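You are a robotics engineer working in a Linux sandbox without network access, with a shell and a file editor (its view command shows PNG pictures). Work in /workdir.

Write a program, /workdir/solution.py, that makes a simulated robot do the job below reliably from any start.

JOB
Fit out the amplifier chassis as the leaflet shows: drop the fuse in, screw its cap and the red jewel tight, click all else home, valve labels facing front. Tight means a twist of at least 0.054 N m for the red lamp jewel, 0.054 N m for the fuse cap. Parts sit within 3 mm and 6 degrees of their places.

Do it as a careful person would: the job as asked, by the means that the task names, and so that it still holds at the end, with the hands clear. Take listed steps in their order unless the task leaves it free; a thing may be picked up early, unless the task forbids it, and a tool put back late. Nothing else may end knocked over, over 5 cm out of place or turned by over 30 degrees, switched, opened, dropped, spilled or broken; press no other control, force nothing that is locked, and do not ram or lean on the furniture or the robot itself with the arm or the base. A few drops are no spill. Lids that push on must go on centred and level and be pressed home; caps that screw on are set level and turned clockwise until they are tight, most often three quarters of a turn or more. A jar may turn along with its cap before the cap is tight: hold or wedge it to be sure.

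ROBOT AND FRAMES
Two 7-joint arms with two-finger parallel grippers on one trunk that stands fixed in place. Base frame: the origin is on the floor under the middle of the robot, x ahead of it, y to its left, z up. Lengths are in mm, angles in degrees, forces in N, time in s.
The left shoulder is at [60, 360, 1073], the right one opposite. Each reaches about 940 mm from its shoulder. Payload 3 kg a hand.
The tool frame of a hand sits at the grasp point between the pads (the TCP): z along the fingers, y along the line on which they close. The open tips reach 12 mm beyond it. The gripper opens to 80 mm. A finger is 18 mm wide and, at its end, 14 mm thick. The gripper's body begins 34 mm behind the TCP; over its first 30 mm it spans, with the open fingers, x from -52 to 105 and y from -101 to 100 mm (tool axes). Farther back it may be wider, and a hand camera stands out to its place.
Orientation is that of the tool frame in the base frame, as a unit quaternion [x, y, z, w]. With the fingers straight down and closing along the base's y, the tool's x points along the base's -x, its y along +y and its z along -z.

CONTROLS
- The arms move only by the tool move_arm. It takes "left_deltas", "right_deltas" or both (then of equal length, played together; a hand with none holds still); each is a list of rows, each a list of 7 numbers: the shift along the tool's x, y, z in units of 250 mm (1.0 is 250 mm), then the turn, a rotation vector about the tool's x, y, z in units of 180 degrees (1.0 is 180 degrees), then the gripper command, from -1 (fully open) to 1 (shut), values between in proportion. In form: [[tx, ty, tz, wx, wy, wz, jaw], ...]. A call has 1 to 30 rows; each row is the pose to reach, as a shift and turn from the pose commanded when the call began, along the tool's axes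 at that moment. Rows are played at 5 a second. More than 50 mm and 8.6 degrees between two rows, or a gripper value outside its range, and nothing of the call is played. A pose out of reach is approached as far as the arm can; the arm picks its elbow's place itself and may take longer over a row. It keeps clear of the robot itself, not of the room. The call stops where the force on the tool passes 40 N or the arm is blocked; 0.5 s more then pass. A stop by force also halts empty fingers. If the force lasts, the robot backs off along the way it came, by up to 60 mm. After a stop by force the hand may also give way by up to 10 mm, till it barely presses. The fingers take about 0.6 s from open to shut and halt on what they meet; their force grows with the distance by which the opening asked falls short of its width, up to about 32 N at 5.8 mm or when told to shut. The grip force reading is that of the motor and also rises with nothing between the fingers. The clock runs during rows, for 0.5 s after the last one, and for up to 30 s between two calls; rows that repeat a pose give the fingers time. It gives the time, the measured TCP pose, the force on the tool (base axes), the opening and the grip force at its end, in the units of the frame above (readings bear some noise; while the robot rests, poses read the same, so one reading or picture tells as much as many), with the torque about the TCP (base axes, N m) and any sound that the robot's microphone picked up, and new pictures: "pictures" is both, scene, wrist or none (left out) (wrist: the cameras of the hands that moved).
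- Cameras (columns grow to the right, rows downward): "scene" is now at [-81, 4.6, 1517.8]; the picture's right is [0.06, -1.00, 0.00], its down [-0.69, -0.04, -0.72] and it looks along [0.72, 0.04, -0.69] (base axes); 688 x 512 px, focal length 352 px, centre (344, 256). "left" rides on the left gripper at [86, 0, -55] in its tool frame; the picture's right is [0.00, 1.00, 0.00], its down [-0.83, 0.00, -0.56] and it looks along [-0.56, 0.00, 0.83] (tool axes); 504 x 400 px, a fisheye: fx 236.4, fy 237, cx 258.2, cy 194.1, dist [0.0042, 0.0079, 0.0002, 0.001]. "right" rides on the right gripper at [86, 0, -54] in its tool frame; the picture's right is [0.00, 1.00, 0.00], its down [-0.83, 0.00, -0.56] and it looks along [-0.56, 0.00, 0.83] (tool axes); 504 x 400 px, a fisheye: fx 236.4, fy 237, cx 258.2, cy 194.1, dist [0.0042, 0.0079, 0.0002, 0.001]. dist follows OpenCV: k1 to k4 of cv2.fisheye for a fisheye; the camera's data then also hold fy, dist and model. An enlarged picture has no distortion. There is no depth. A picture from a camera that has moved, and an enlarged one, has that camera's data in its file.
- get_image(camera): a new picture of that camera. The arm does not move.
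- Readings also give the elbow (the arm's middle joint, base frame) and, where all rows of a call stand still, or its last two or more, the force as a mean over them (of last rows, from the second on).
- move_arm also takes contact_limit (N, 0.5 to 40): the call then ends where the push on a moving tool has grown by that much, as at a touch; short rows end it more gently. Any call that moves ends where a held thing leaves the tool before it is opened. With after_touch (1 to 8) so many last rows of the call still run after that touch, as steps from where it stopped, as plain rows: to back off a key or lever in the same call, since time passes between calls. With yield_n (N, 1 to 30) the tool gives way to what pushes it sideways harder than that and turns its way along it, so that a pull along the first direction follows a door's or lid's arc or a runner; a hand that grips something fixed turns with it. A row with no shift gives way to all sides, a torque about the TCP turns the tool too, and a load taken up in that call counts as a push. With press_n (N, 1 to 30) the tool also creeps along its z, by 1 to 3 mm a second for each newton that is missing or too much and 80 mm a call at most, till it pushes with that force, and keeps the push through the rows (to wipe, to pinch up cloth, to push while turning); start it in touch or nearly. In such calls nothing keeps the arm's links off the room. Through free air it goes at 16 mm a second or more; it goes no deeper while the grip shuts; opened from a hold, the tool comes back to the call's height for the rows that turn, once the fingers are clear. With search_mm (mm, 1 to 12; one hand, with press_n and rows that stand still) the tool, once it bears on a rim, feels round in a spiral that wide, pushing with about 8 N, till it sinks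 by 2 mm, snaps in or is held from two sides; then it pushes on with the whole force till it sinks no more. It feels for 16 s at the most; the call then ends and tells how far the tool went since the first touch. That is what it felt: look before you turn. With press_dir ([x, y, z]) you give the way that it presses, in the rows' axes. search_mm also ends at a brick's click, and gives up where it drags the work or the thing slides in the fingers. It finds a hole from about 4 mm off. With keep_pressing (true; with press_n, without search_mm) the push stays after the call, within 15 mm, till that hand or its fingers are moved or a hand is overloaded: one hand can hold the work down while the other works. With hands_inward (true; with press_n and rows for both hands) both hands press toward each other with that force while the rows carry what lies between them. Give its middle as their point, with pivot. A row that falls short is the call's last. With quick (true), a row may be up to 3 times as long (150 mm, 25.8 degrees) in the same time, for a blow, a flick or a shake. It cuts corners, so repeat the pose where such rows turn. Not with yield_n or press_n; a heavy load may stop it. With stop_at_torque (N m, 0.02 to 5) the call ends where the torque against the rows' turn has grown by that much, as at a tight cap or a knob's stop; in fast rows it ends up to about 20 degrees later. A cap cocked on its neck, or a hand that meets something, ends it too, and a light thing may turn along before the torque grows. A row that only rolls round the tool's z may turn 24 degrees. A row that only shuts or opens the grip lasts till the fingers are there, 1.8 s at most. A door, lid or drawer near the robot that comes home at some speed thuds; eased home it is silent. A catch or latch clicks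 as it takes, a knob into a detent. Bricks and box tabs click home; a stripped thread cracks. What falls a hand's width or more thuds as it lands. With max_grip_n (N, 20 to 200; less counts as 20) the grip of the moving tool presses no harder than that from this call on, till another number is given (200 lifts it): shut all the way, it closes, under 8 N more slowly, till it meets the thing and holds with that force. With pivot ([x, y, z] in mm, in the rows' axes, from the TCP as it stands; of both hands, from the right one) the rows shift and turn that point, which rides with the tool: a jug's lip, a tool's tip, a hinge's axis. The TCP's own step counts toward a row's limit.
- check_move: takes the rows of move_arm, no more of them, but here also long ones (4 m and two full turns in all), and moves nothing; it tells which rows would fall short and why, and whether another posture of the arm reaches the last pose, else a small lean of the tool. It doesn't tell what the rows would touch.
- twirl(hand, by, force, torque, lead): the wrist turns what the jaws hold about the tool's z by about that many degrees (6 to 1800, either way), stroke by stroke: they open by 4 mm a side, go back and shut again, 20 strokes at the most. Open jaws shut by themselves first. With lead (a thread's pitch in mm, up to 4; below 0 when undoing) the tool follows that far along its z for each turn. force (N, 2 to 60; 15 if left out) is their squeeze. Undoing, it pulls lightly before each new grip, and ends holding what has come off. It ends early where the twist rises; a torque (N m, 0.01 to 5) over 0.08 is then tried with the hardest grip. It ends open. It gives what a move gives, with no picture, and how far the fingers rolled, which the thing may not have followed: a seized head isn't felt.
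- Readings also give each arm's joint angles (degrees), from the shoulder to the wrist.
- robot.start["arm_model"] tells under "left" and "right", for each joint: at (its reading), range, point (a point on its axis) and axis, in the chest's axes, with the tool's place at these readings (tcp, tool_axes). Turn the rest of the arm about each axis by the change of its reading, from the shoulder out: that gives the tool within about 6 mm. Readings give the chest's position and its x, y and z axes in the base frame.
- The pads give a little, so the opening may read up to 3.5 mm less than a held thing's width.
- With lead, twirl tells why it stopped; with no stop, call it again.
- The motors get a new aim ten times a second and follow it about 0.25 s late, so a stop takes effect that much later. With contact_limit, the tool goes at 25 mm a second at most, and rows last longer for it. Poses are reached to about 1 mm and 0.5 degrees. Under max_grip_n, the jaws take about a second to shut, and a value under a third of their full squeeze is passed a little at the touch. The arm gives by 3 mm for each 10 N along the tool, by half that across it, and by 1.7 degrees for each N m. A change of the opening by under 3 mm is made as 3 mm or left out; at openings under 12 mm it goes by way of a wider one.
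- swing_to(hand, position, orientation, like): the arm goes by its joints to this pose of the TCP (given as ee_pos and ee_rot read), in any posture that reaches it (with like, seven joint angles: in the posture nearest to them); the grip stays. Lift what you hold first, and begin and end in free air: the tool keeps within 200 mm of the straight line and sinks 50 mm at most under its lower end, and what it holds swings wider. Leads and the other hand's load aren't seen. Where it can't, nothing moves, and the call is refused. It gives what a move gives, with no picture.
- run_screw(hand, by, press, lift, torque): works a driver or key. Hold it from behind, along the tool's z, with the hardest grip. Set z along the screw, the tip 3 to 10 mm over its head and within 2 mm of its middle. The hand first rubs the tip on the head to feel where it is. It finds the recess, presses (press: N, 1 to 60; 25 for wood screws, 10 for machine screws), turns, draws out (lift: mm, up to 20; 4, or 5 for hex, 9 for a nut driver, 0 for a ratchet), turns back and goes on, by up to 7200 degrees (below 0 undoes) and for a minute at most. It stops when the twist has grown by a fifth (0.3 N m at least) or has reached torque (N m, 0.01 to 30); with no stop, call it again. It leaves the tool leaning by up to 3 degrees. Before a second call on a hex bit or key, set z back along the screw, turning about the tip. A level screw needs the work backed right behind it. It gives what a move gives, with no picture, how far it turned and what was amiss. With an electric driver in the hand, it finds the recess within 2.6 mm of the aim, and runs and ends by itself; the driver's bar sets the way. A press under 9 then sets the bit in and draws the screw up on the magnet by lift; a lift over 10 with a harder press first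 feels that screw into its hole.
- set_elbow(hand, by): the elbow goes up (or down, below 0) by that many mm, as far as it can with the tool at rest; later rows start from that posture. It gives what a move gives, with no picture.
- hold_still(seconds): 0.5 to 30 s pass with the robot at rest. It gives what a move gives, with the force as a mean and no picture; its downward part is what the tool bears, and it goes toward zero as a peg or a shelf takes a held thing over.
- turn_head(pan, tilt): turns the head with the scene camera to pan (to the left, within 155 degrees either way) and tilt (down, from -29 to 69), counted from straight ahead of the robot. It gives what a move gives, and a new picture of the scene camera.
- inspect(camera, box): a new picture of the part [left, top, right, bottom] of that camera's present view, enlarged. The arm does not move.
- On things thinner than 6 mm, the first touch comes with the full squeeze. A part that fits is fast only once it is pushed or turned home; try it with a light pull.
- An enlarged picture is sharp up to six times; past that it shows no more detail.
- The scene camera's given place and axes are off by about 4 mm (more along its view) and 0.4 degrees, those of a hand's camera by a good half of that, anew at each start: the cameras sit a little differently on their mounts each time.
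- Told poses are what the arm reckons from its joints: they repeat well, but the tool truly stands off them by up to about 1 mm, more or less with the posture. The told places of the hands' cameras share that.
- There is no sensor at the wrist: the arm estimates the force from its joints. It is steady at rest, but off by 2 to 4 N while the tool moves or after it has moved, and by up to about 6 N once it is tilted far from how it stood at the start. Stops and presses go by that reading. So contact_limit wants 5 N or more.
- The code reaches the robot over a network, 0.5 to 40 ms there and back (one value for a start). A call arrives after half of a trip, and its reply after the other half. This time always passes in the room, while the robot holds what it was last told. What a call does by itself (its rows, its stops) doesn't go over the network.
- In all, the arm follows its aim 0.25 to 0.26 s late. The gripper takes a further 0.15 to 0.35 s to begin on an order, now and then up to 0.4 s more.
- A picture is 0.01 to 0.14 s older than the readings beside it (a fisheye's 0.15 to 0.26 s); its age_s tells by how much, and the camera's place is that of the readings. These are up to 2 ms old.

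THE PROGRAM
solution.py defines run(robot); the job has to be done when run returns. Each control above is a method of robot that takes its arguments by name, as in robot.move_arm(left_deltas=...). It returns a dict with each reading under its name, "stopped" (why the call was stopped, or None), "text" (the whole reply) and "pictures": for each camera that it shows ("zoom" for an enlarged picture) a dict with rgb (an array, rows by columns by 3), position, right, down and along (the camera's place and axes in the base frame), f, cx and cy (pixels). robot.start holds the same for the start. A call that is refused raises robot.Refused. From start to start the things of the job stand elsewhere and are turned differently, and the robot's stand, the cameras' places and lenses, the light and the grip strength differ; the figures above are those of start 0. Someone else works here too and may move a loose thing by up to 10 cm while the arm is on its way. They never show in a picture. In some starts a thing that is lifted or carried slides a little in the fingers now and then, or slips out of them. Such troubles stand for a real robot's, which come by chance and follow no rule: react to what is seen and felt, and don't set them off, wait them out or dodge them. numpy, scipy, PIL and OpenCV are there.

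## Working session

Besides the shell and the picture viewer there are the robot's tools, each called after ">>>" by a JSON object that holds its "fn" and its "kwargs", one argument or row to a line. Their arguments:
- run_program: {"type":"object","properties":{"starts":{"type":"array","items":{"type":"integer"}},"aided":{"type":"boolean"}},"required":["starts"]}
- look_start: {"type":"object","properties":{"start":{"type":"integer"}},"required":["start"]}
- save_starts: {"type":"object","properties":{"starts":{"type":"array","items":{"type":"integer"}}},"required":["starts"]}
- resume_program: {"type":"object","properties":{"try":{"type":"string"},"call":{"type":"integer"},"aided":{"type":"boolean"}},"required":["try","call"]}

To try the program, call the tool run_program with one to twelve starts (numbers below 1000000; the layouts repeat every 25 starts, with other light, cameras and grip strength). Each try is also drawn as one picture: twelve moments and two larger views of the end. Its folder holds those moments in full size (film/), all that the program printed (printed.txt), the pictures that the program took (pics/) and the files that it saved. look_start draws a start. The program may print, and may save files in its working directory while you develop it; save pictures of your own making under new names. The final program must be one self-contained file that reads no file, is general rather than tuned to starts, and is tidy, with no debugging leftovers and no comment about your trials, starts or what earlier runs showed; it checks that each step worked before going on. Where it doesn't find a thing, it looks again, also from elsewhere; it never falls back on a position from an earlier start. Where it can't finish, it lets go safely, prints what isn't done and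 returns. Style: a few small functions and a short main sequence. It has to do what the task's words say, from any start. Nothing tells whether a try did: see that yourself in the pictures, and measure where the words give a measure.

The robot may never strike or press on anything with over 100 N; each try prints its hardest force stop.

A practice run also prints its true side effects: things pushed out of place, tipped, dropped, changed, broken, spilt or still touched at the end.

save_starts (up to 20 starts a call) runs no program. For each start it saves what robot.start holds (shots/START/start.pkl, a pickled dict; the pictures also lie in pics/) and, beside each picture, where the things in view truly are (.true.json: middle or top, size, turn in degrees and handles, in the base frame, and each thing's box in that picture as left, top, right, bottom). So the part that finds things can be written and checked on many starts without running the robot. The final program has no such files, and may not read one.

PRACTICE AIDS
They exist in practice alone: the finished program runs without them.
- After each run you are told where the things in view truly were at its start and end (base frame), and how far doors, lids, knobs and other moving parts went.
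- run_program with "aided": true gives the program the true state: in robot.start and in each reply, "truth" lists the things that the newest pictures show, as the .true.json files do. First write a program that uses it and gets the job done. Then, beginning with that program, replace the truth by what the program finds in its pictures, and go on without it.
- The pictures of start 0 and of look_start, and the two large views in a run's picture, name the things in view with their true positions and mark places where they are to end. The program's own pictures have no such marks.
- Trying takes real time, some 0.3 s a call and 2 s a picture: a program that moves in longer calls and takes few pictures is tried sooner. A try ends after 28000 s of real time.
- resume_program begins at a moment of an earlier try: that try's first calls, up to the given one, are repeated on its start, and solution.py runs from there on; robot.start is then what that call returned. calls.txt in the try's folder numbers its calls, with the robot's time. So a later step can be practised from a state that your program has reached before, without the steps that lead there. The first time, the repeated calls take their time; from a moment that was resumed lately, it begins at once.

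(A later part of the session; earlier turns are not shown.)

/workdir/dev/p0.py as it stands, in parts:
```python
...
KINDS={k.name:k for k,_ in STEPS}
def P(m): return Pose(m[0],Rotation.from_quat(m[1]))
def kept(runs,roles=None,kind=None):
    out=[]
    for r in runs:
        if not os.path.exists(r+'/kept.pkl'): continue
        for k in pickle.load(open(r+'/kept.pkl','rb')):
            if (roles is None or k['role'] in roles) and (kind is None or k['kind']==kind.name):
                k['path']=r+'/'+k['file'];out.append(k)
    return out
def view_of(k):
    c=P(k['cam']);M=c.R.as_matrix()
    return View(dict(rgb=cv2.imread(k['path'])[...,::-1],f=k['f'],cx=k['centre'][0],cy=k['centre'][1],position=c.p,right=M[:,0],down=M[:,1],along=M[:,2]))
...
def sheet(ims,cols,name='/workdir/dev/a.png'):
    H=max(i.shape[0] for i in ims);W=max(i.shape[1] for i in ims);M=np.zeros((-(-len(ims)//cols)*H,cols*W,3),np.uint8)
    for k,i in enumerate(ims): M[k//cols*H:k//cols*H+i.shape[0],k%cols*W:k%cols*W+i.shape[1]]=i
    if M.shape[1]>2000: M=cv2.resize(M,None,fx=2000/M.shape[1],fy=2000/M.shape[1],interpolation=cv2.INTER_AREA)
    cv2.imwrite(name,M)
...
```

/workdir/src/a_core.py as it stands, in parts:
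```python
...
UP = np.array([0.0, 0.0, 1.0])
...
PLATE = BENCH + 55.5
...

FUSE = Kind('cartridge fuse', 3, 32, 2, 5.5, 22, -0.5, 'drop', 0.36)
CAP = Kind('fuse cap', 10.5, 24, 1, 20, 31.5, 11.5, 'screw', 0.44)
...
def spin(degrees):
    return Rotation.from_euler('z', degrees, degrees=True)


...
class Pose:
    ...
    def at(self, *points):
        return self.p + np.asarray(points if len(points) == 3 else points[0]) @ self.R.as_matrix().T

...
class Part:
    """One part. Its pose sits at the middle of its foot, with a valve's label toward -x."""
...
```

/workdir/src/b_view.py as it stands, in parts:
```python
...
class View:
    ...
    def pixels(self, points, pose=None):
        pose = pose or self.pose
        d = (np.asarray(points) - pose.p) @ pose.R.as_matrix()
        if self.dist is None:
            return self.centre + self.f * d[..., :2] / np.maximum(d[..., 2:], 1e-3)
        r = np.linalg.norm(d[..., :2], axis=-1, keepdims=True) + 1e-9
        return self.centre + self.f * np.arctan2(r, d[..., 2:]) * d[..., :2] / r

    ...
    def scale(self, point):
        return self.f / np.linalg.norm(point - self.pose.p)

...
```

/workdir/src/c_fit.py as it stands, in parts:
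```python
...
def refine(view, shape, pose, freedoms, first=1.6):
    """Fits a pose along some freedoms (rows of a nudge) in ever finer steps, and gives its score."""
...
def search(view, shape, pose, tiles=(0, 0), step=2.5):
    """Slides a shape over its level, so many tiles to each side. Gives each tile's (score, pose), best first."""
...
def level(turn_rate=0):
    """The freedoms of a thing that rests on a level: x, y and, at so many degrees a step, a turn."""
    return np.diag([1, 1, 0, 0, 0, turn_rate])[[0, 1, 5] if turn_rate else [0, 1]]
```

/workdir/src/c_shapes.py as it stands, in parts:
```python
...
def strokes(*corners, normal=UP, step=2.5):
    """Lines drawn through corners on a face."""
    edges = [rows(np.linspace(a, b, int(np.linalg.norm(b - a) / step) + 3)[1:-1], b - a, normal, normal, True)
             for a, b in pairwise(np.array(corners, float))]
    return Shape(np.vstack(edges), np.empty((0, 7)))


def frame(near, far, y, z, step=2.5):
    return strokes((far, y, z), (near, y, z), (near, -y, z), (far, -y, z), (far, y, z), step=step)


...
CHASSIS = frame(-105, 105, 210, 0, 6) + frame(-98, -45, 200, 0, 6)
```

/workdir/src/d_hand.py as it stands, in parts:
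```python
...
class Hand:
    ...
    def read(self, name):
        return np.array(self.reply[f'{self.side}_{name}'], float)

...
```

>>> {"fn": "run_program", "kwargs": {
  "starts": [3]
}}

```text
start 3: the program ran to its end; ended at 79 s after 65 calls; force stops 1, the hardest at 65 N; side effects: none; picture: runs/023_start3/film.png
truly, at the start (base frame, mm): small valve middle [650.0, 578.0, 776.0], turned -93.0 degrees; small valve middle [647.0, 516.0, 776.0], turned -93.0 degrees; small valve middle [644.0, 454.0, 776.0], turned -93.0 degrees; black based valve middle [735.0, 574.0, 802.0], turned -93.0 degrees; black based valve middle [732.0, 512.0, 802.0], turned -93.0 degrees; rectifier valve middle [729.0, 450.0, 808.0], turned -93.0 degrees; screening can middle [690.0, -108.0, 776.0], turned -92.0 degrees; screening can middle [688.0, -172.0, 776.0], turned -92.0 degrees; screening can middle [685.0, -236.0, 776.0], turned -92.0 degrees; blue smoothing capacitor middle [756.0, -135.0, 777.0], turned -92.0 degrees; blue smoothing capacitor middle [753.0, -215.0, 777.0], turned -92.0 degrees; amplifier knob middle [598.0, -100.0, 754.0], turned -92.0 degrees; amplifier knob middle [641.0, -148.0, 754.0], turned -92.0 degrees; red lamp jewel middle [592.0, -172.0, 758.0], turned -92.0 degrees; fuse cap middle [639.0, -200.0, 758.0], turned -92.0 degrees; chassis parts tray middle [680.0, -172.0, 749.0], turned -92.0 degrees
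truly, at the end (base frame, mm): small valve middle [650.0, 578.0, 776.0], turned -93.0 degrees; small valve middle [647.0, 516.0, 776.0], turned -93.0 degrees; small valve middle [644.0, 454.0, 776.0], turned -93.0 degrees; black based valve middle [735.0, 574.0, 802.0], turned -93.0 degrees; black based valve middle [732.0, 512.0, 802.0], turned -93.0 degrees; rectifier valve middle [795.0, 449.0, 767.0], turned -90.0 degrees; screening can middle [690.0, -108.0, 776.0], turned -92.0 degrees; screening can middle [688.0, -172.0, 776.0], turned -92.0 degrees; screening can middle [685.0, -236.0, 776.0], turned -92.0 degrees; blue smoothing capacitor middle [756.0, -135.0, 777.0], turned -92.0 degrees; blue smoothing capacitor middle [753.0, -215.0, 777.0], turned -92.0 degrees; amplifier knob middle [598.0, -100.0, 754.0], turned -92.0 degrees; amplifier knob middle [641.0, -148.0, 754.0], turned -92.0 degrees; red lamp jewel middle [592.0, -172.0, 758.0], turned -92.0 degrees; fuse cap middle [639.0, -200.0, 758.0], turned -92.0 degrees; valve stand middle [692.0, 514.0, 751.0], turned -93.0 degrees
CRASH se Trouble(stopped)
<run_path>.Trouble: stopped in row 2 (left hand): the force on the tool passed its limit at 65 N (the readings are from after the stop); the commanded pose is now the measured one
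```

```bash
cd /workdir; cut -c1-200 runs/023_start3/notes.txt | head -60
```

```text
#11 scene chassis 0.60 [813.7 169.7 795.5] 0.10
#16 chassis [819.6 171.2 795.5] 0.39
#21 TRY 190 12 0 [-114.2 189.9 -19.6] [0.2 -0 -1]
#22    step 1 [-3.5 -0.2 -1.9] [-11.5 1.3 -0.6] [-0.3 -0.1 2.2]
#23    step 2 [-7.1 -0.1 -3.4] [-19 -0.1 -0.1] [0.2 0 1.6]
#24    step 3 [-7 0.1 -3.1] [-19 -1.4 -0.7] [0.5 1.3 1.5]
#25    step 4 [-7 0.3 -4.1] [-19.4 -0.4 -0.5] [1.4 1.4 -1.6]
#26    step 5 [-6.7 0.3 -2.8] [-18.7 -0.1 -1.7] [3 1.1 -0.9]
#27    step 6 [-6.6 0.3 -3.5] [-17.5 0 -1.6] [2.5 0.9 -1.8]
#28    step 7 [-6.3 0.6 -3.1] [-18.3 0.1 -0.7] [1.6 0.9 -1.4]
#32 chassis [829.8 171.5 795.5] -2.33
#38 TRY -195 12 0 [-117.3 -193.8 -19.5] [0.2 -0.1 -1]
#39    step 1 [-3.5 0 0.1] [-9.6 3.4 2.1] [0.7 0.8 -1.2]
#40    step 2 [-6 -0.8 0.4] [-17.8 6.4 4.8] [0.7 0.8 -1.9]
#41    step 3 [-7.1 -2.2 1.3] [-21 5.1 8.7] [0.4 1 -1.2]
#42    step 4 [-7 -3.1 -2.9] [-15.8 -1 -1] [4.7 1 -0.5]
#43    step 5 [-8.1 -3.4 -3.7] [-18.6 -0.6 -1.1] [3 -1 -1.6]
#44    step 6 [-7.2 -3.4 -2.7] [-17.6 -0.2 -0.4] [0.8 -0.4 0.6]
#45    step 7 [-7.6 -3.3 -3.6] [-18.3 -0.9 -0.8] [1.4 3.1 -0.1]
#52 chassis [838.2 170 795.5] 0.13
#57 TRY 190 12 0.40 [-114.4 190.6 -20.2] [0.2 0 -1]
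#58    step 1 [-3.5 -0.2 -1.2] [-10.7 0.2 -0.3] [1.1 1 -0.3]
#59    step 2 [-5.9 -0.6 -2.8] [-16.5 0.8 -1.4] [2.3 1.3 0.1]
#60    step 3 [-6.9 -0.5 -2.5] [-17.8 -0.2 -1] [1.5 1.3 -0.8]
#61    step 4 [-5.9 -0.4 -2.9] [-16.6 -0.8 -1.1] [1.9 2.3 -1.1]
#62    step 5 [-6.5 0.3 -2.1] [-17.8 -0.2 -0.4] [-0.5 -0.1 -0.7]
#63    step 6 [-6.8 -0.2 -2.9] [-18.8 0.1 -0.5] [0.4 1.9 -2.4]
#64    step 7 [-6.4 -0.1 -2.4] [-17.5 1.2 0.6] [-0.2 0.8 -2.1]
#65    > move_arm stopped in row 2 (left hand): the force on the tool passed its limit at 65 N (the readings are from after the stop)
#65 Traceback (most recent call last):
  File "solution.py", line 1143, in run
    try: (globals().get('dev_run') or _run)(_Spy(robot))
         ~~~~~~~~~~~~~~~~~~~~~~~~~~~~~~~~~~^^^^^^^^^^^^^
  File "solution.py", line 1168, in dev_run
    hand.move(hand.pose + [-30, 0, 0], 10)
    ~~~~~~~~~^^^^^^^^^^^^^^^^^^^^^^^^^^^^^
  File "solution.py", line 488, in move
    touched = self.play([way.share(s) for s in shares + [1] * (rest * last)], **options)
  File "solution.py", line 477, in play
    raise Trouble(stopped)
<run_path>.Trouble: stopped in row 2 (left hand): the force on the tool passed its limit at 65 N (the readings are from after the stop); the commanded pose is now the measured one

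#65 real time 67.81 cpu 2.32
```

```bash
cd /workdir; ls runs/022_start3/pics | grep -v json | sed 's/[0-9]*_//' | sort | uniq -c; ls runs/022_start3/pics | grep scene | head -8; cat dev/p0.py; cat dev/fake.py | head -50
```

```text
      2 left.png
      2 right.png
     23 scene.png
    166 zoom.png
000_scene.json
000_scene.png
013_scene.json
013_scene.png
125_scene.json
125_scene.png
127_scene.json
127_scene.png
# perception workbench
import pickle,glob,os,sys,warnings;warnings.simplefilter('ignore')
exec(open('/workdir/src/a_core.py').read());exec(open('/workdir/src/b_view.py').read())
np.set_printoptions(precision=1,suppress=True,linewidth=200)
KINDS={k.name:k for k,_ in STEPS}
def P(m): return Pose(m[0],Rotation.from_quat(m[1]))
def kept(runs,roles=None,kind=None):
    out=[]
    for r in runs:
        if not os.path.exists(r+'/kept.pkl'): continue
        for k in pickle.load(open(r+'/kept.pkl','rb')):
            if (roles is None or k['role'] in roles) and (kind is None or k['kind']==kind.name):
                k['path']=r+'/'+k['file'];out.append(k)
    return out
def view_of(k):
    c=P(k['cam']);M=c.R.as_matrix()
    return View(dict(rgb=cv2.imread(k['path'])[...,::-1],f=k['f'],cx=k['centre'][0],cy=k['centre'][1],position=c.p,right=M[:,0],down=M[:,1],along=M[:,2]))
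def true_pose(k,kind=None,near=None):
    kind=kind or KINDS[k['kind']];near=Part(kind,P(k['guess'])).middle if near is None else near
    c=[t for t in k['truth'] if t['name']==kind.name]
    if not c: return None
    t=min(c,key=lambda t:np.linalg.norm(np.array(t['centre'])-near))
    if t['tilt']>1.5 or np.linalg.norm(np.array(t['centre'])-near)>20: return None
    return Pose([*t['centre'][:2],t['foot_top_z'][0]],spin(t['yaw']+90 if kind.valve else 0))
def sheet(ims,cols,name='/workdir/dev/a.png'):
    H=max(i.shape[0] for i in ims);W=max(i.shape[1] for i in ims);M=np.zeros((-(-len(ims)//cols)*H,cols*W,3),np.uint8)
    for k,i in enumerate(ims): M[k//cols*H:k//cols*H+i.shape[0],k%cols*W:k%cols*W+i.shape[1]]=i
    if M.shape[1]>2000: M=cv2.resize(M,None,fx=2000/M.shape[1],fy=2000/M.shape[1],interpolation=cv2.INTER_AREA)
    cv2.imwrite(name,M)
FULL=['/workdir/runs/020_start2','/workdir/runs/020_start17','/workdir/runs/021_start1']
exec(open('/workdir/src/c_shapes.py').read());exec(open('/workdir/src/c_fit.py').read())
XY=np.eye(6)[:2]
def draw(v,shape,pose,text='',crop=None,scale=1,im=None,col=(0,255,0)):
    if im is None: im=np.ascontiguousarray(cv2.resize((255*(v.rgb/255)**.75)[...,::-1].astype(np.uint8),None,fx=scale,fy=scale))
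    pts,n=outline(v,shape,pose);px=(v.pixels(pts)+.5)*scale-.5
    for u in px:
        if abs(u).max()<5000: cv2.circle(im,(int(u[0]*8),int(u[1]*8)),8,col,-1,cv2.LINE_AA,3)
    if crop:
        c=(px.min(0)+px.max(0))/2;h=(px.max(0)-px.min(0)).max()*.62
        im=cv2.warpAffine(im,np.float32([[crop/2/h,0,crop/2-c[0]*crop/2/h],[0,crop/2/h,crop/2-c[1]*crop/2/h]]),(crop,crop),flags=cv2.INTER_CUBIC)
    if text: cv2.putText(im,text,(3,14),0,.45,(0,255,255),1)
    return im
exec(open('/workdir/dev/p0.py').read())
for f in ('d_hand','e_find','f_job'): exec(open(f'/workdir/src/{f}.py').read())
TRUTH=[[]];QUIET=[False]
src=open('/workdir/dev/tail.py').read()
exec(src[src.index('def _fmt'):src.index('_calls = [0]')]);exec(src[src.index('def error'):src.index('_look = Head')])
def note(*a):
    if not QUIET[0]: print(*map(_fmt,a))
def keep(*a,**k): pass
def fake_bench():
    b=Bench.__new__(Bench);b.head=Head(None);b.hands=[]
    for side in('left','right'):
        h=Hand.__new__(Hand);h.side=side;h.load=None;b.hands.append(h)
    b.left,b.right=b.hands;b.chassis=b.home=b.tray=None;b.loose,b.fitted,b.done=[],[],[]
    return b
```

```bash
cd /workdir; cat > dev/r1.py <<'EOF'
exec(open('/workdir/dev/p0.py').read())
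import json,time
def load(f):
    j=json.load(open(f[:-3]+'json'));j['rgb']=cv2.imread(f)[...,::-1];return View(j)
V={'a':CHASSIS,'b':frame(-105,105,210,0,6)+frame(-98,-45,200,0,6)+strokes((-105,-210,-50),(-105,210,-50),normal=[-1,0,0],step=6)}
for s in (0,3,5,9,16,18):
    fs=sorted(glob.glob(f'runs/022_start{s}/pics/*scene.png'))
    for f in fs[1:3]+fs[-4::2]:
        v=load(f)
        for name,shape in V.items():
            t=time.time()
            hits=sorted((h for turn in(-4,0,4) for h in search(v,shape,Pose([830,200,PLATE],spin(turn)),(2,2),5)),key=score_of,reverse=True)[:8]
            r=sorted((refine(v,shape,g,level(.5),3.2) for _,g in hits),key=score_of,reverse=True)
            other=[x for x in r if np.linalg.norm(x[1].p-r[0][1].p)>12]
            print(s,f[-13:-10],name,'%.2f'%r[0][0],r[0][1].p[:2],'%.1f'%r[0][1].yaw,'| other',*(('%.2f'%other[0][0],other[0][1].p[:2]) if other else ()),'%.1fs'%(time.time()-t))
EOF
OMP_NUM_THREADS=1 python3 dev/r1.py
```

```text
0 010 a 0.48 [864.7 223.7] 0.7 | other 0.38 [715.3 222.5] 0.7s
0 010 b 0.49 [866.3 223.5] 0.6 | other 0.40 [922.3 232.1] 0.8s
0 192 a 0.53 [722.7 223.3] 1.6 | other 0.37 [661.5 222.5] 0.7s
0 192 b 0.53 [723.7 223.3] 1.7 | other 0.40 [664.9 222.7] 0.8s
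0 850 a 0.41 [728.9 224.1] -0.3 | other 0.35 [682.5 224.5] 0.7s
0 850 b 0.43 [667.5 224.5] -0.1 | other 0.42 [730.5 224.3] 0.8s
0 878 a 0.39 [739.1 221.7] -2.5 | other 0.35 [693.3 223.9] 0.7s
0 878 b 0.41 [741.1 221.7] -2.6 | other 0.33 [667.3 223.5] 0.8s
3 013 a 0.48 [812.9 171.9] 0.3 | other 0.38 [665.9 172.3] 0.6s
3 013 b 0.50 [815.1 172.1] 0.3 | other 0.39 [869.9 175.3] 0.7s
3 125 a 0.50 [730.5 173.7] 1.3 | other 0.39 [790.5 179.7] 0.6s
3 125 b 0.52 [732.3 173.9] 1.3 | other 0.38 [791.5 179.5] 0.7s
3 845 a 0.37 [777.7 177.7] 4.0 | other 0.34 [723.3 174.7] 0.6s
3 845 b 0.40 [779.5 177.9] 3.9 | other 0.31 [723.9 174.1] 0.7s
3 857 a 0.36 [776.3 179.3] 3.9 | other 0.34 [723.5 174.3] 0.6s
3 857 b 0.38 [777.9 179.1] 4.0 | other 0.30 [723.9 174.9] 0.7s
5 011 a 0.47 [924.7 162.9] -0.1 | other 0.45 [865.9 158.5] 0.6s
5 011 b 0.48 [927.1 162.9] 0.1 | other 0.42 [985.7 166.7] 0.7s
5 193 a 0.55 [742.7 169.7] 1.0 | other 0.41 [801.9 172.3] 0.6s
5 193 b 0.52 [744.3 170.1] 1.1 | other 0.43 [744.7 115.3] 0.6s
5 894 a 0.41 [746.1 170.1] 0.0 | other 0.37 [745.5 115.3] 0.6s
5 894 b 0.41 [748.5 170.3] 0.0 | other 0.40 [702.3 170.3] 0.7s
5 929 a 0.38 [790.9 171.7] 4.3 | other 0.36 [744.5 168.5] 0.7s
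5 929 b 0.40 [793.7 171.9] 4.3 | other 0.35 [728.3 115.3] 0.8s
9 013 a 0.51 [814.5 169.7] -0.3 | other 0.41 [666.9 123.3] 0.6s
9 013 b 0.51 [815.9 169.7] -0.2 | other 0.39 [869.7 174.9] 0.7s
9 132 a 0.53 [721.9 172.3] 0.3 | other 0.43 [722.1 123.1] 0.7s
9 132 b 0.52 [723.3 172.3] 0.3 | other 0.43 [723.3 123.5] 0.9s
9 868 a 0.39 [747.5 168.7] -3.7 | other 0.35 [700.7 172.1] 0.8s
9 868 b 0.42 [749.5 168.9] -3.7 | other 0.33 [700.9 171.9] 0.9s
9 902 a 0.39 [752.1 168.7] -4.4 | other 0.35 [705.3 171.9] 0.7s
9 902 b 0.42 [753.9 168.1] -4.5 | other 0.33 [705.3 171.9] 0.8s
16 011 a 0.50 [866.5 155.3] 0.0 | other 0.46 [924.9 159.3] 0.7s
16 011 b 0.50 [927.3 159.7] 0.5 | other 0.44 [866.9 155.5] 0.9s
16 000 a 0.41 [747.7 165.7] 3.1 | other 0.34 [702.9 165.3] 0.6s
16 000 b 0.44 [750.5 165.5] 2.9 | other 0.39 [702.5 163.3] 0.8s
16 948 a 0.42 [745.5 164.3] 3.4 | other 0.34 [700.1 161.5] 0.7s
16 948 b 0.44 [747.7 164.7] 3.6 | other 0.37 [701.5 162.3] 0.8s
16 958 a 0.41 [749.1 165.7] 3.3 | other 0.35 [699.3 160.1] 0.7s
16 958 b 0.43 [750.7 165.3] 3.6 | other 0.37 [704.5 165.1] 0.9s
18 015 a 0.48 [868.5 266.3] 0.1 | other 0.40 [718.7 266.1] 0.7s
18 015 b 0.51 [870.9 266.9] 0.2 | other 0.42 [870.7 249.9] 0.8s
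18 208 a 0.53 [729.5 268.5] 1.4 | other 0.42 [730.1 232.7] 0.8s
18 208 b 0.56 [730.7 268.9] 1.6 | other 0.45 [731.3 232.3] 0.8s
18 812 a 0.40 [737.3 268.9] -0.7 | other 0.35 [689.3 232.5] 0.8s
18 812 b 0.45 [738.9 269.3] -0.7 | other 0.38 [737.7 231.5] 0.9s
18 842 a 0.39 [748.7 269.1] -0.9 | other 0.35 [700.3 232.3] 0.7s
18 842 b 0.44 [750.5 268.1] -1.1 | other 0.36 [749.3 230.5] 0.8s
```

```bash
cd /workdir; for s in 0 3 5 9 16 18; do echo "== $s"; grep -E "located|TROUBLE" runs/022_start$s/notes.txt | grep -v "chassis is not\|limit at" | cut -c1-120 | sed 's/located //; s/blue smoothing //; s/amplifier //; s/screening //; s/cartridge //; s/black based valve/B6/; s/rectifier valve/rect/; s/small valve/sv/' | awk '{printf "%s | ", $0} NR%2==0 {print ""}'; echo; done
```

```text
== 0
#179 fuse 0.50 [-3.6 0.2 0] 0.00 (err [1 -0.2 0] 0 0.00) | #203 fuse cap 0.66 [-3.4 0.2 0] 0.00 (err [0.7 0.2 0] 0 0.00) | 
#272 red lamp jewel 0.36 [-4.1 0.7 0] 0.00 (err [0.4 0.5 -0.2] 0 0.00) | #339 knob 0.63 [-4.1 0.2 0] 0.00 (err [-0.1 0.5 0.5] 0 0.00) | 
#368 knob 0.58 [-5.5 1.8 0] 0.00 (err [-0.2 1.7 0.5] 0 -0.00) | #395 knob 0.56 [-1.1 0.3 0] 0.00 (err [0.2 0.4 1] 0 -0.00) | 
#418 sv 0.54 [1.1 -0.6 0] 0.67 (err [0.7 -0.2 0.2] 0 -0.24) | #444 sv 0.53 [1.6 -1 0] 0.29 (err [0.4 -0.2 0.2] 0 0.33) | 
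#470 sv 0.53 [1.9 -0.6 0] 1.52 (err [0.4 0.9 0.2] 0 0.62) | #495 can 0.45 [-3.4 0.9 0] 0.00 (err [0.4 1.5 0] 0 0.00) | 
#525 can 0.43 [-4.1 0 0] 0.00 (err [0.1 0.5 0] 0 0.00) | #555 can 0.44 [-4 0 0] 0.00 (err [0.7 0.2 0] 0 0.00) | 
#581 can 0.45 [-1.5 -0.7 0] 0.00 (err [-0.2 0.5 0.5] 0 -0.00) | #613 capacitor 0.70 [-3.8 0.5 0] 0.00 (err [0.4 1.4 0.8] 0 0.00) | 
#641 capacitor 0.75 [-4.4 -0.2 0] 0.00 (err [0.5 0.3 0.8] 0 0.00) | #671 rect 0.36 [0.9 -1.6 0] -0.91 (err [0.2 -0.4 0.5] 0 -0.82) | 
#701 B6 0.41 [1.2 -0.9 0] 4.12 (err [-0 -0 0.2] 0 2.09) | #731 B6 0.45 [2.2 -1.1 0] -1.21 (err [0.3 0 0.2] 0 -0.82) | 

== 3
#119 fuse 0.50 [-0.6 1.1 0] 0.00 (err [1.8 -0.5 0] 0 0.00) | #144 fuse cap 0.62 [-0.6 0.7 0] 0.00 (err [0.5 -1 0] 0 0.00) | 
#216 red lamp jewel 0.38 [-2.2 1.7 0] 0.00 (err [0 -0.1 -0.2] 0 0.00) | #286 knob 0.69 [-2.4 2 0] 0.00 (err [-0.5 0 0.5] 0 0.00) | 
#316 knob 0.68 [-2.4 1.8 0] 0.00 (err [-0.4 -0.1 0.5] 0 0.00) | #339 sv 0.56 [-1.6 2.5 0] 1.52 (err [-0.1 0.2 0.2] 0 -0.24) | 
#367 sv 0.58 [-1.4 2.8 0] 2.19 (err [0.2 0.5 0.2] 0 1.38) | #394 sv 0.55 [-1.1 3.4 0] 4.38 (err [0.7 0.9 0.2] 0 2.62) | 
#425 can 0.44 [-1.9 2 0] 0.00 (err [0.3 0.3 0] 0 0.00) | #452 can 0.48 [-2 1.7 0] 0.00 (err [-0.3 -0.1 0] 0 0.00) | 
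#483 can 0.47 [-0.7 1 0] 0.00 (err [1.5 -0.6 0] 0 0.00) | #511 can 0.45 [-2 0.4 0] 0.00 (err [-1.2 -0.1 0.5] 0 0.00) | 
#543 capacitor 0.70 [-1 1.4 0] 0.00 (err [1.2 -0.1 0.8] 0 0.00) | #574 capacitor 0.67 [-0.9 1 0] 0.00 (err [1.3 -0.4 0.8] 0 0.00) | 
#600 rect 0.34 [-1.1 2.9 0] -0.55 (err [-0.2 0.2 0.5] 0 -1.64) | #630 B6 0.41 [-0.2 3.1 0] 4.79 (err [0.7 0.2 0.2] 0 2.94) | 
#657 B6 0.41 [-0.5 3.1 0] 1.21 (err [0.4 0.1 0.2] 0 0.58) | 
== 5
#181 fuse 0.52 [2.8 1.1 0] 0.00 (err [1.5 -0.1 0] 0 0.00) | #201 fuse cap 0.70 [2.4 2.2 0] 0.00 (err [0.9 1.4 0] 0 0.00) | 
#270 red lamp jewel 0.41 [1.6 0.4 0] 0.00 (err [0.4 0.1 -0.2] 0 0.00) | #350 knob 0.59 [1.2 -0.5 0] 0.00 (err [0.8 -0.9 0.5] 0 0.00) | 
#378 knob 0.53 [1.4 -0.1 0] 0.00 (err [1 -1 0.5] 0 0.00) | #405 sv 0.53 [-3 -0.4 0] 0.95 (err [0.4 -0.5 0.2] 0 0.10) | 
#430 sv 0.52 [-3.4 -1.1 0] 0.38 (err [0.4 -1.2 0.2] 0 -0.48) | #459 sv 0.54 [-3.5 -1.1 0] 0.95 (err [0.5 -0.4 0.2] 0 0.10) | 
#489 can 0.46 [0.9 1.6 0] 0.00 (err [0.3 0.7 0] 0 0.00) | #517 can 0.45 [-0.5 -1.2 0] 0.00 (err [-0.1 -1.1 0.5] 0 0.00) | 
#548 can 0.45 [2 1.5 0] 0.00 (err [0.8 0.2 0] 0 0.00) | #577 can 0.44 [-1.6 -1.2 0] 0.00 (err [-0.3 -0.1 0.5] 0 0.00) | 
#605 can 0.47 [3 2.1 0] 0.00 (err [1.9 0.6 0] 0 0.00) | #634 can 0.46 [-1.2 -1.2 0] 0.00 (err [0.1 -1.1 0.5] 0 0.00) | 
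#665 capacitor 0.80 [1.6 2.3 0] 0.00 (err [1.4 0.1 0.8] 0 0.00) | #693 capacitor 0.77 [1.9 2.6 0] 0.00 (err [0.5 0 0.8] 0 0.00) | 
#728 rect 0.36 [-2.5 0.2 0] -1.82 (err [0.1 -0.4 0.5] 0 -2.55) | #757 B6 0.38 [-3 1.2 0] 5.39 (err [0.2 -0.1 0.2] 0 2.55) | 
#786 B6 0.43 [-3 0.9 0] 1.15 (err [0.2 -0.4 0.2] 0 -0.48) | 
== 9
#126 fuse 0.20 [-5.9 -7.9 0] 0.00 (err [-5.2 -8.3 0] 0 -0.00) | #126 TROUBLE the fuse is not where it was [450.1 600.2 1080] [627.3 -252.8 827.4] | 
#149 fuse 0.20 [-5.2 -7.9 0] 0.00 (err [-4.6 -8.3 0] 0 -0.00) | #149 TROUBLE the fuse is not where it was [450.1 599.9 1080] [628.1 -252.2 827.6] | 
#173 fuse 0.19 [-5.9 -7.9 0] 0.00 (err [-5.2 -8.3 0] 0 -0.00) | #173 TROUBLE the fuse is not where it was [450.1 599.9 1080] [627.4 -252.5 827.7] | 
#198 red lamp jewel 0.38 [-0.5 1.5 0] 0.00 (err [1.1 1.6 -0.2] 0 -0.00) | #266 knob 0.57 [-0.9 1.8 0] 0.00 (err [0.9 1.8 0.5] 0 -0.00) | 
#293 knob 0.04 [-20.2 -6.4 0] 0.00 (err [19.8 0.1 0.5] 0 0.00) | #293 TROUBLE the knob is not where it was [661.3 -165.9 814.1] [449.5 -400.4 1079.6] | 
#321 knob 0.54 [0 1.7 0] 0.00 (err [1.7 1.8 0.5] 0 0.00) | #348 sv 0.56 [-3.4 2.4 0] 1.62 (err [-0.8 1.8 0.2] 0 0.52) | 
#374 sv 0.58 [-3.4 2 0] 1.33 (err [0.2 1.5 0.2] 0 0.24) | #401 sv 0.56 [-3.6 1.6 0] 3.14 (err [-0.1 1 0.2] 0 1.10) | 
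#430 can 0.51 [0.2 2 0] 0.00 (err [1 1.1 0] 0 -0.00) | #456 can 0.51 [0.2 1.7 0] 0.00 (err [0.7 1.1 0] 0 -0.00) | 
#486 can 0.44 [0.5 -0.7 0] 0.00 (err [0.2 -0.9 0] 0 -0.00) | #512 can 0.47 [-0.7 2 0] 0.00 (err [-0.7 1.7 0.5] 0 -0.00) | 
#540 capacitor 0.69 [0.2 0.2 0] 0.00 (err [-0.2 0.3 0.8] 0 -0.00) | #569 capacitor 0.67 [0.1 -0.2 0] 0.00 (err [-0.6 0.1 0.8] 0 -0.00) | 
#603 rect 0.37 [-3 3.1 0] 2.36 (err [-1.5 1.2 0.5] 0 0.27) | #630 B6 0.35 [-3.1 3 0] -1.15 (err [0.2 1 0.2] 0 -4.76) | 
#661 B6 0.46 [-3.2 3 0] 1.76 (err [-0.5 2.1 0.2] 0 -0.03) | #692 fuse 0.47 [-0 -0.4 0] 0.00 (err [0.6 -0.9 0] 0 -0.00) | 
#713 fuse cap 0.59 [-0 -0.2 0] 0.00 (err [0.7 -0.3 0] 0 -0.00) | 
== 16
#198 fuse 0.48 [-2.2 1.5 0] 0.00 (err [0.8 -0.1 0] 0 0.00) | #220 fuse cap 0.64 [-3 1.2 0] 0.00 (err [-0.6 -0.6 0] 0 0.00) | 
#285 red lamp jewel 0.37 [-2.8 0.6 0] 0.00 (err [-0.1 -0.4 -0.2] 0 0.00) | #369 knob 0.70 [-3.2 0.2 0] 0.00 (err [-1 -0.7 0.5] 0 0.00) | 
#402 knob 0.64 [-3 1.1 0] 0.00 (err [0.1 -0.3 0.5] 0 0.00) | #429 knob 0.57 [-0.9 -0.2 0] 0.00 (err [-0.4 -0.4 1] 0 0.00) | 
#453 sv 0.52 [-0.9 -1.2 0] 1.62 (err [0 -0.5 0.2] 0 -0.05) | #481 sv 0.53 [-0.2 -1.1 0] 1.24 (err [0.3 -0.9 0.2] 0 0.52) | 
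#510 sv 0.56 [-0.2 -0.5 0] 0.95 (err [0.2 -1.2 0.2] 0 0.24) | #538 can 0.42 [-3.8 0.7 0] 0.00 (err [0.5 -0.2 0] 0 0.00) | 
#566 can 0.46 [-0.5 -0.4 0] 0.00 (err [-1 -0.6 0.5] 0 0.00) | #594 can 0.40 [-4.1 1.2 0] 0.00 (err [-0 -0.3 0] 0 0.00) | 
#619 can 0.45 [-0.3 0.2 0] 0.00 (err [-0.8 -0.9 0.5] 0 0.00) | #650 can 0.41 [-4.5 2.3 0] 0.00 (err [0.3 -0.2 0] 0 0.00) | 
#678 can 0.46 [-1 -1.2 0] 0.00 (err [-0.6 -0.4 0.5] 0 0.00) | #711 capacitor 0.64 [-5.2 1.7 0] 0.00 (err [0.4 0.1 0.8] 0 0.00) | 
#741 capacitor 0.65 [-5.7 2.3 0] 0.00 (err [0.1 -0.1 0.8] 0 0.00) | #774 rect 0.36 [-1.2 -1.4 0] -1.45 (err [-0.9 -0.8 0.5] 0 -0.09) | 
#802 B6 0.41 [-0.9 -0.2 0] 3.64 (err [-0.3 -0.8 0.2] 0 2.58) | #826 B6 0.44 [-0.1 -0 0] -0.06 (err [-0.3 -0.1 0.2] 0 0.70) | 

== 18
#194 fuse 0.51 [-1.8 -0.4 0] 0.00 (err [0.3 0 0] 0 0.00) | #217 fuse cap 0.67 [-2.3 0.2 0] 0.00 (err [-1.7 0.6 0] 0 0.00) | 
#284 red lamp jewel 0.40 [-2 -0.5 0] 0.00 (err [-0.5 -0.4 -0.2] 0 0.00) | #355 knob 0.82 [-2.2 -0.9 0] 0.00 (err [-0.2 -0.7 0.5] 0 0.00) | 
#384 knob 0.73 [-2.2 -0.9 0] 0.00 (err [0.1 -0.4 0.5] 0 0.00) | #408 sv 0.59 [-1.6 -1.5 0] 1.52 (err [0.1 -0.3 0.2] 0 -0.57) | 
#434 sv 0.60 [-1.2 -1.2 0] 1.90 (err [-0.3 -0.2 0.2] 0 0.76) | #460 sv 0.60 [-1.6 -1.2 0] 1.62 (err [-0.1 -0.3 0.2] 0 0.48) | 
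#487 can 0.46 [-1.8 -0.7 0] 0.00 (err [-0.1 0 0] 0 0.00) | #516 can 0.44 [-2.2 -0.2 0] 0.00 (err [-0.8 0.4 0] 0 0.00) | 
#547 can 0.50 [-1.9 -0.2 0] 0.00 (err [0.4 0.3 0] 0 0.00) | #574 capacitor 0.72 [-1.2 -0.7 0] 0.00 (err [0.5 -0.5 0.8] 0 0.00) | 
#606 capacitor 0.67 [-1.9 0.2 0] 0.00 (err [0.2 0.3 0.8] 0 0.00) | #640 rect 0.37 [-1.2 -1 0] 0.36 (err [-0.2 0.2 0.5] 0 0.00) | 
#669 B6 0.44 [-1.4 -0.5 0] 7.15 (err [0.6 0.1 0.2] 0 3.76) | #697 B6 0.48 [-1 -0.9 0] 1.82 (err [-0.2 -0.5 0.2] 0 -0.36) | 
```

```bash
cd /workdir; for s in 0 3 5 9 16 18; do echo "== $s"; grep -E "^#[0-9]+ (held|seat|touch|in |THUMB|proud|twirl|plan )" runs/022_start$s/notes.txt | sed -E 's/^#[0-9]+ //; s/blue smoothing //; s/amplifier //; s/screening //; s/cartridge //; s/black based valve/B6/; s/rectifier valve/rect/; s/small valve/sv/' | python3 -c "
import sys,re
out=''
for l in sys.stdin:
    l=l.strip();w=l.split()
    if w[0]=='plan': out+='\n'+' '.join(w[1:]).replace('.00','')
    elif w[0]=='held': out+=' |H'+(' SLID '+l[10:] if 'SLID' in l else w[1])
    elif w[0]=='seat': out+=' S'+w[1]
    elif w[0]=='touch': out+=' T'+re.search(r'\[[^]]*\]',l).group(0)
    elif w[0]=='in': out+=' I'+('+' if 'True' in l else '-')+re.search(r'\[[^]]*\]',l).group(0)
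    elif w[0]=='proud': m=re.findall(r'\[([^]]*)\]',l);out+=' P'+re.search(r'\d\.\d\d',l).group(0)+' z'+m[0].split()[2]+(' yaw'+w[-1][:-1] if w[1] in('sv','rect','B6') else '')
    else: out+=' '+l
print(out)
" | cut -c1-260; done
```

```text
== 0

fuse 0 right 0 0 0 |H0.54 S0.54 T[-0.2 0.1 7.9] I-[-0.2 0.1 7.9] P0.41 z0.2
fuse cap 21.10 right 8 0 0 |H0.50 S0.41 T[-0.3 0.2 3.2] I-[-0.3 0.2 3.2] P0.60 z3 twirl 10 [-0.9 0.2 -2.5] 152.71 P0.50 z0.8
red lamp jewel 0 left 0 0 0 |H0.34 S0.47 T[0.2 -0.8 2.6] I-[0.2 -0.8 2.6] P0.40 z2.8 twirl 10 [-0.3 -0.5 -3.1] 156.46 P0.44 z0.6
knob 26.10 left 8 0 0 |H0.41 S0.58 T[0.2 -0.3 1.1] I+[1.3 -0.3 -1.8] P0.54 z0.2
stage knob 10.96 right 0 80 0 |H0.43
knob 2.96 left 0 0 0 |H0.43 S0.63 T[0.1 -0.1 1.7] I+[0.6 -0.1 -1.5] P0.49 z0.6
sv 0 left 0 0 0 |H0.34 S0.38 T[0.5 0.2 6.1] I+[0.9 0.2 -0.8] P0.41 z0.4 yaw-0.55
sv 0 left 0 0 0 |H0.39 S0.41 T[1.2 -0 6.1] I+[1.1 -0.1 -0.3] P0.36 z0.6 yaw0.45
sv 0 left 0 0 0 |H0.43 S0.40 T[0.1 0.2 6.4] I+[0.7 0 -0.2] P0.40 z0.8 yaw1.45
can 17.60 left 8 16 0 |H0.48 S0.34 T[0.4 0.3 1.2] I+[0.7 0.2 -0.3] P0.42 z0.8
can 35.20 left 16 -32 0 |H0.43 S0.35 T[0.1 -0.1 1.1] I+[0.9 0.1 -0.3] P0.43 z0.2
stage can 0 right 0 0 0 |H0.50
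can 0 left 0 0 0 |H0.43 S0.32 T[0.2 0.1 1.6] I+[0.4 0.2 0.4] P0.44 z0.2
capacitor 54.13 right 24 48 0 |H0.66 S0.39 T[0.7 -0.2 7] I+[0.7 0.1 -0.3] P0.51 z0
capacitor 16 right 8 0 0 |H0.62 S0.35 T[1.1 -0.5 7.5] I+[1.1 -0.1 -0.7] P0.56 z-0.2
rect 3.56 left 0 0 0 |H0.38 S0.44 T[0.8 -0.5 9.3] I+[2.3 -0.6 -0.9] P0.30 z2.4 yaw-0.55
B6 9.60 left 0 -48 -48 |H0.47 S0.39 T[0.6 -0.1 7.5] I+[2 -0.6 -1.4] P0.43 z1.8 yaw3.45
B6 0 left 0 0 0 |H0.47 S0.43 T[0.3 0 9.8] I+[1.3 -0.5 -1] P0.54 z1.2 yaw-0.55
== 3

fuse 0 right 0 0 0 |H0.48 S0.55 T[0.2 0.2 8.2] I-[0.2 0.2 8.2] P0.43 z-0.6
fuse cap 21.10 right 8 0 0 |H0.50 S0.43 T[0.1 0.4 3.7] I-[0.1 0.4 3.7] P0.57 z3.6 twirl 10 [-0.5 0.3 -2.8] 155.29 P0.53 z0.6
red lamp jewel 0 left 0 0 0 |H0.37 S0.50 T[-0 -0.1 2.5] I-[-0 -0.1 2.5] P0.42 z3.2 twirl 10 [0.4 -0.2 -3.1] 158.21 P0.45 z0.4
knob 9 left 0 0 0 |H0.44 S0.70 T[0.4 0.3 1.2] I+[0.4 -0.1 -0.2] P0.54 z0.4
knob 26.10 left 8 0 0 |H0.43 S0.68 T[0.1 -0.2 1.2] I+[0.2 0.3 -0.3] P0.52 z0.2
sv 0 left 0 0 0 |H0.37 S0.41 T[0.3 -0.8 5.8] I+[0.4 0 -0.4] P0.46 z0.4 yaw-0.96
sv 0 left 0 0 0 |H0.34 S0.40 T[1.3 0.1 5.6] I+[1.1 0.1 -1.1] P0.39 z1 yaw2.04
sv 10.92 left 0 -48 -48 |H0.39 S0.30 T[0.7 0 6.1] I+[0.8 -0.4 -1.5] P0.40 z0.8 yaw4.04
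can 1.60 left 0 -16 0 |H0.47 S0.36 T[0.3 -0.2 1] I+[0.1 0 -0.1] P0.47 z-0.2
can 32 left 16 0 0 |H0.49 S0.39 T[0.3 0.3 0.9] I+[0.2 0.7 -0.3] P0.51 z-0.4
stage can 0 right 0 0 0 |H0.48
can 0 left 0 0 0 |H0.48 S0.36 T[-0.2 0.2 1.4] I+[-0.3 0.3 0.4] P0.49 z0.2
capacitor 33.60 right 16 16 0 |H0.52 S0.39 T[1 0.1 8.6] I+[1.4 0.6 -0.1] P0.48 z0.4
capacitor 0 right 0 0 0 |H0.63 S0.33 T[0.9 0.1 5.8] I+[1 0.3 -0.2] P0.50 z0.8
rect 3.26 left 0 0 0 |H0.34 S0.52 T[0 0.5 9.6] I+[2 -0 -0.3] P0.33 z3.4 yaw-1.96
B6 9.60 left 0 -48 -48 |H0.47 S0.46 T[0.2 0.4 7.1] I+[1.4 -0.2 -0.9] P0.45 z1.6 yaw3.04
B6 0 left 0 0 0 |H0.47 S0.47 T[0.3 0.1 9.6] I+[1.9 -0 -1] P0.53 z1.8 yaw0.04
== 5

fuse 0 right 0 0 0 |H0.59 S0.56 T[1.2 -0.1 8.1] I-[1.2 -0.1 8.1] P0.43 z0.8
fuse cap 21.10 right 8 0 0 |H0.56 S0.42 T[-0.4 -0.1 3.7] I-[-0.4 -0.1 3.7] P0.56 z3.4 twirl 10 [-0.8 -0.4 -2.4] 151.40 P0.52 z0.8
red lamp jewel 0 right 0 0 0 |H0.43 S0.51 T[-0 -0.3 2.9] I-[-0 -0.3 2.9] P0.44 z3 twirl 10 [-1.1 -0.4 -3.1] 151.29 P0.44 z0.6
knob 9 left 0 0 0 |H0.44 S0.61 T[0.1 0.1 1.3] I+[0.5 0 0] P0.50 z0.2
knob 58.56 left 24 -32 0 |H0.33 S0.47 T[-0.4 0.1 9.2] I+[1.2 -0.4 -0.6] P0.57 z-0
sv 0 left 0 0 0 |H0.38 S0.38 T[0.6 -0.4 5.6] I+[1.2 -0.2 -0.7] P0.42 z0.4 yaw0.07
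sv 0 left 0 0 0 |H0.38 S0.39 T[0.6 -0.5 5.6] I+[1.3 -0.2 -0.5] P0.38 z0.6 yaw-0.93
sv 0 left 0 0 0 |H0.44 S0.38 T[1.3 -0.8 5.7] I+[1.2 0 -1.5] P0.42 z-0 yaw0.07
stage can 3.20 right 0 32 0 |H0.47
can 0 left 0 0 0 |H0.40 S0.30 T[0.1 -0.7 1.7] I+[-0 -0.6 0.2] P0.43 z-0.2
stage can 0 right 0 0 0 |H0.50
can 0 left 0 0 0 |H0.39 S0.34 T[0.3 -0.4 1.7] I+[0.2 -0.2 -0] P0.42 z-0.4
stage can 0 right 0 0 0 |H0.50
can 0 left 0 0 0 |H0.45 S0.33 T[0.3 0.2 1.4] I+[0.2 -0.2 0] P0.42 z0.4
capacitor 32 right 16 0 0 |H0.58 S0.42 T[0.5 0.6 6.8] I+[0.7 0.7 -0.2] P0.58 z0.2
capacitor 0 right 0 0 0 |H0.73 S0.34 T[0.7 0.1 6.9] I+[1 0.2 -0.9] P0.46 z0.6
rect 3.87 left 0 0 0 |H0.40 S0.42 T[0.9 -0 10.1] I+[2.6 -0.4 -0.7] P0.30 z5.2 yaw-2.93
B6 9.60 left 0 -48 -48 |H0.47 S0.42 T[-0 -0.5 9.5] I+[0.6 -0.2 -0.7] P0.42 z0.4 yaw3.07
B6 0 left 0 0 0 |H0.49 S0.45 T[-0.1 -0.6 9.6] I+[1.4 -0.7 -0.8] P0.49 z1 yaw-0.93
== 9

fuse 0 right 0 0 0
fuse 0 right 0 0 0
fuse 0 right 0 0 0
red lamp jewel 0 left 0 0 0 |H0.42 S0.48 T[-0.3 0 3.3] I-[-0.3 0 3.3] P0.39 z2.6 twirl 10 [-0.9 -0.2 -2.9] 153.65 P0.44 z0.6
knob 9 left 0 0 0 |H0.37 S0.66 T[0.3 -0.1 1.7] I+[0.2 0.1 0.2] P0.45 z0.2
knob 26.10 left 8 0 0
knob 0 left 0 0 0 |H0.35 S0.68 T[-0.1 -0.3 1.4] I+[0.1 0.2 0.1] P0.40 z-0
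sv 0 left 0 0 0 |H0.38 S0.39 T[0.8 0.4 5.7] I+[1.8 0.1 -0.5] P0.44 z0.6 yaw0.24
sv 0 left 0 0 0 |H0.43 S0.40 T[1.5 0.2 6] I+[1.8 0.6 -0.4] P0.39 z1 yaw0.24
sv 6.40 left 0 -32 -32 |H0.43 S0.33 T[1 -0.5 6.1] I+[1.2 -0.2 -0.4] P0.35 z0.6 yaw3.24
can 16 left 8 0 0 |H0.49 S0.37 T[0.6 0.1 1.9] I+[0.9 0.2 0.2] P0.48 z0.6
can 49.60 left 24 -16 0 |H0.41 S0.39 T[0.2 0.1 1.7] I+[0.7 -0 0.6] P0.46 z0.8
stage can 0 right 0 0 0 |H0.50
can 0 left 0 0 0 |H0.50 S0.35 T[0.4 -0 2] I+[0.1 -0.4 0.4] P0.48 z0.4
capacitor 22.20 right 8 0 32 |H0.51 S0.34 T[0.6 0.4 7.3] I+[1 0.4 -0.7] P0.45 z-0.2
capacitor 0 right 0 0 0 |H0.54 S0.31 T[0.4 -0.3 5.3] I+[0.8 -0.3 -1.1] P0.48 z0
rect 2.72 left 0 0 0 |H0.38 S0.48 T[-0 0.1 9.8] I+[2.1 -0.2 0.1] P0.36 z2.8 yaw0.24
B6 9.60 left 0 -48 -48 |H0.40 S0.43 T[0.6 0.1 10.2] I+[1.1 -0.4 -0.5] P0.50 z1.2 yaw-4.76
B6 0 left 0 0 0 |H0.48 S0.51 T[0.4 -0.2 7] I+[1.5 -0.2 -0.5] P0.52 z2.2 yaw-0.76
fuse 0 right 0 0 0 |H0.50 S0.56 T[0 0.1 7.8] I-[0 0.1 7.8] P0.43 z-0.2
fuse cap 0 right 0 0 0 |H0.55 S0.41 T[-0.2 -0.3 3] I-[-0.2 -0.3 3] P0.59 z3.4 twirl 10 [0.3 -0.7 -3] 151.87 P0.53 z0.6
== 16

fuse 0 right 0 0 0 |H0.45 S0.51 T[-0.2 0.1 8.5] I-[-0.2 0.1 8.5] P0.39 z-1
fuse cap 21.10 right 8 0 0 |H0.55 S0.38 T[-0.4 0 3.1] I-[-0.4 0 3.1] P0.55 z2.6 twirl 10 [0.6 -0.3 -2.5] 148.79 P0.47 z0.4
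red lamp jewel 0 right 0 0 0 |H0.36 S0.47 T[0.1 -0.1 2.6] I-[0.1 -0.1 2.6] P0.43 z2.8 twirl 10 [-0.2 0.4 -3.3] 161.47 P0.44 z0.2
knob 27.61 left 8 -16 0 |H0.42 S0.64 T[0.5 0 0.9] I+[0.9 -0.3 -2.7] P0.53 z0
stage knob 29.09 right 8 0 0 |H0.33
knob 2.96 left 0 0 0 |H0.43 S0.69 T[0.3 -0.1 1.5] I+[1.5 0 -3] P0.47 z0
sv 0 left 0 0 0 |H0.37 S0.38 T[1.1 -0.6 5.7] I+[1.3 0 -0.6] P0.42 z0.4 yaw-0.52
sv 0 left 0 0 0 |H0.40 S0.39 T[0.9 -1 5.9] I+[1.3 0.1 -1] P0.36 z0.6 yaw0.48
sv 0 left 0 0 0 |H0.47 S0.36 T[1 0.3 6.1] I+[0.8 0.3 -0.2] P0.41 z0.2 yaw0.48
stage can 4.80 right 0 48 0 |H0.46
can 0 left 0 0 0 |H0.43 S0.32 T[-0.3 0.2 1.6] I+[-0.1 0.1 0.3] P0.46 z0
stage can 0 right 0 0 0 |H0.48
can 0 left 0 0 0 |H0.41 S0.33 T[-0.2 0.3 1.7] I+[-0.2 0.4 0.2] P0.43 z-0
stage can 0 right 0 0 0 |H0.45
can 0 left 0 0 0 |H0.47 S0.33 T[-0.1 0.3 1.5] I+[-0 -0.2 0.1] P0.45 z0.4
capacitor 48 right 24 0 0 |H0.55 S0.38 T[0.4 0.3 7.2] I+[0.5 0.7 -0.7] P0.43 z-0.6
capacitor 32 right 16 0 0 |H0.57 S0.39 T[0.4 -0.4 5] I+[0.7 -0.1 -0.8] P0.54 z-0.8
rect 20.78 left 8 0 0 |H0.37 S0.46 T[0.6 -0.1 9.4] I+[1.5 -0.2 -0.5] P0.32 z1.6 yaw-0.52
B6 9.60 left 0 -48 -48 |H0.49 S0.43 T[0 -0.5 6.9] I+[1.8 -0.7 -1] P0.43 z1.8 yaw2.48
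B6 0 left 0 0 0 |H0.51 S0.47 T[-0 -0.3 7.4] I+[1.6 -0.5 -0.6] P0.51 z1.8 yaw0.48
== 18

fuse 0 left 0 0 0 |H0.55 S0.58 T[-0 0.2 8.8] I-[-0 0.2 8.8] P0.42 z0
fuse cap 21.10 left 8 0 0 |H0.61 S0.43 T[-0.9 0.4 3.5] I-[-0.9 0.4 3.5] P0.61 z2.8 twirl 10 [0.1 -0 -2.7] 153.51 P0.55 z0.4
red lamp jewel 0 left 0 0 0 |H0.36 S0.52 T[0.1 -0.3 2.8] I-[0.1 -0.3 2.8] P0.46 z3 twirl 10 [0.5 -0.4 -2.9] 156.82 P0.47 z0
knob 10.60 left 0 16 0 |H0.44 S0.71 T[0.6 -0.2 1.4] I+[1.2 -0.3 -1.8] P0.58 z-0
knob 26.10 left 8 0 0 |H0.39 S0.67 T[0.3 0.1 0.7] I+[1.3 -0 -1.7] P0.61 z-0
sv 0 left 0 0 0 |H0.38 S0.39 T[1 -0.2 5.8] I+[1.2 -0.2 -0.7] P0.44 z0.4 yaw0.08
sv 0 left 0 0 0 |H0.39 S0.40 T[0.9 -0.3 5.7] I+[0.4 -0.1 -0.5] P0.41 z0.2 yaw0.08
sv 0 left 0 0 0 |H0.48 S0.41 T[1 0.1 5.7] I+[1 -0 -0.3] P0.40 z0.8 yaw0.08
can 0 left 0 0 0 |H0.49 S0.35 T[0.2 -0.2 1] I+[0.2 -0.4 -0.2] P0.46 z-0
can 16 left 8 0 0 |H0.57 S0.35 T[0.3 0.3 1] I+[0.4 0.4 -0.2] P0.49 z-0
can 32 left 16 0 0 |H0.50 S0.37 T[0.4 -0.1 1] I+[0.7 0.1 -0.4] P0.48 z0.8
capacitor 45.55 left 16 -48 0 |H0.56 S0.40 T[0.5 -0.6 7.9] I+[1.1 0 -1.1] P0.49 z-0.4
capacitor 33.60 right 16 0 16 |H0.53 S0.37 T[1 0.4 7.7] I+[1.4 0.4 -0.8] P0.44 z-0.2
rect 3.66 left 0 0 0 |H SLID 0.31 0.36 [0 -0.4 -4.8] (err [-0.1 -1.2 -0.2] 1 -7.75) S0.50 T[0.3 -0.7 9.4] I+[1.9 -0.5 -0.9] P0.36 z3 yaw-7.92
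B6 9.60 left 0 -48 -48 |H0.47 S0.44 T[-0 0.2 5.8] I+[1.2 0.1 -0.6] P0.44 z1.4 yaw4.08
B6 16 left 8 0 0 |H0.54 S0.49 T[-0.2 0.2 9.8] I+[0.8 -0.2 -0.8] P0.57 z1 yaw-0.92
```

```bash
cd /workdir; cat > dev/r2.py <<'EOF'
exec(open('/workdir/dev/p0.py').read())
runs=[f'/workdir/runs/022_start{s}' for s in (3,9,18)]
ims=[]
for k in kept(runs,['held']):
    kind=KINDS[k['kind']]
    if not kind.valve: continue
    v=view_of(k);g=P(k['guess'])
    c=[t for t in k['truth'] if t['name']==kind.name];t=min(c,key=lambda t:np.linalg.norm(np.array(t['centre'])-Part(kind,g).middle))
    pose=Pose(np.array(t['centre'])-kind.height/2*UP,spin(t['yaw']+90))
    c=v.pixels(pose.at(0,0,26));h=26*v.scale(pose.at(0,0,26))
    im=cv2.warpAffine((255*(v.rgb/255)**.75)[...,::-1].astype(np.uint8),np.float32([[150/h,0,150-c[0]*150/h],[0,150/h,150-c[1]*150/h]]),(300,300),flags=cv2.INTER_CUBIC)
    cv2.putText(im,f"{k['path'][-22:-9]} {h/26:.1f}px/mm",(3,14),0,.45,(0,255,255),1)
    ims.append(im)
sheet(ims,6)
EOF
OMP_NUM_THREADS=1 python3 dev/r2.py
```

```text
(no output)
```

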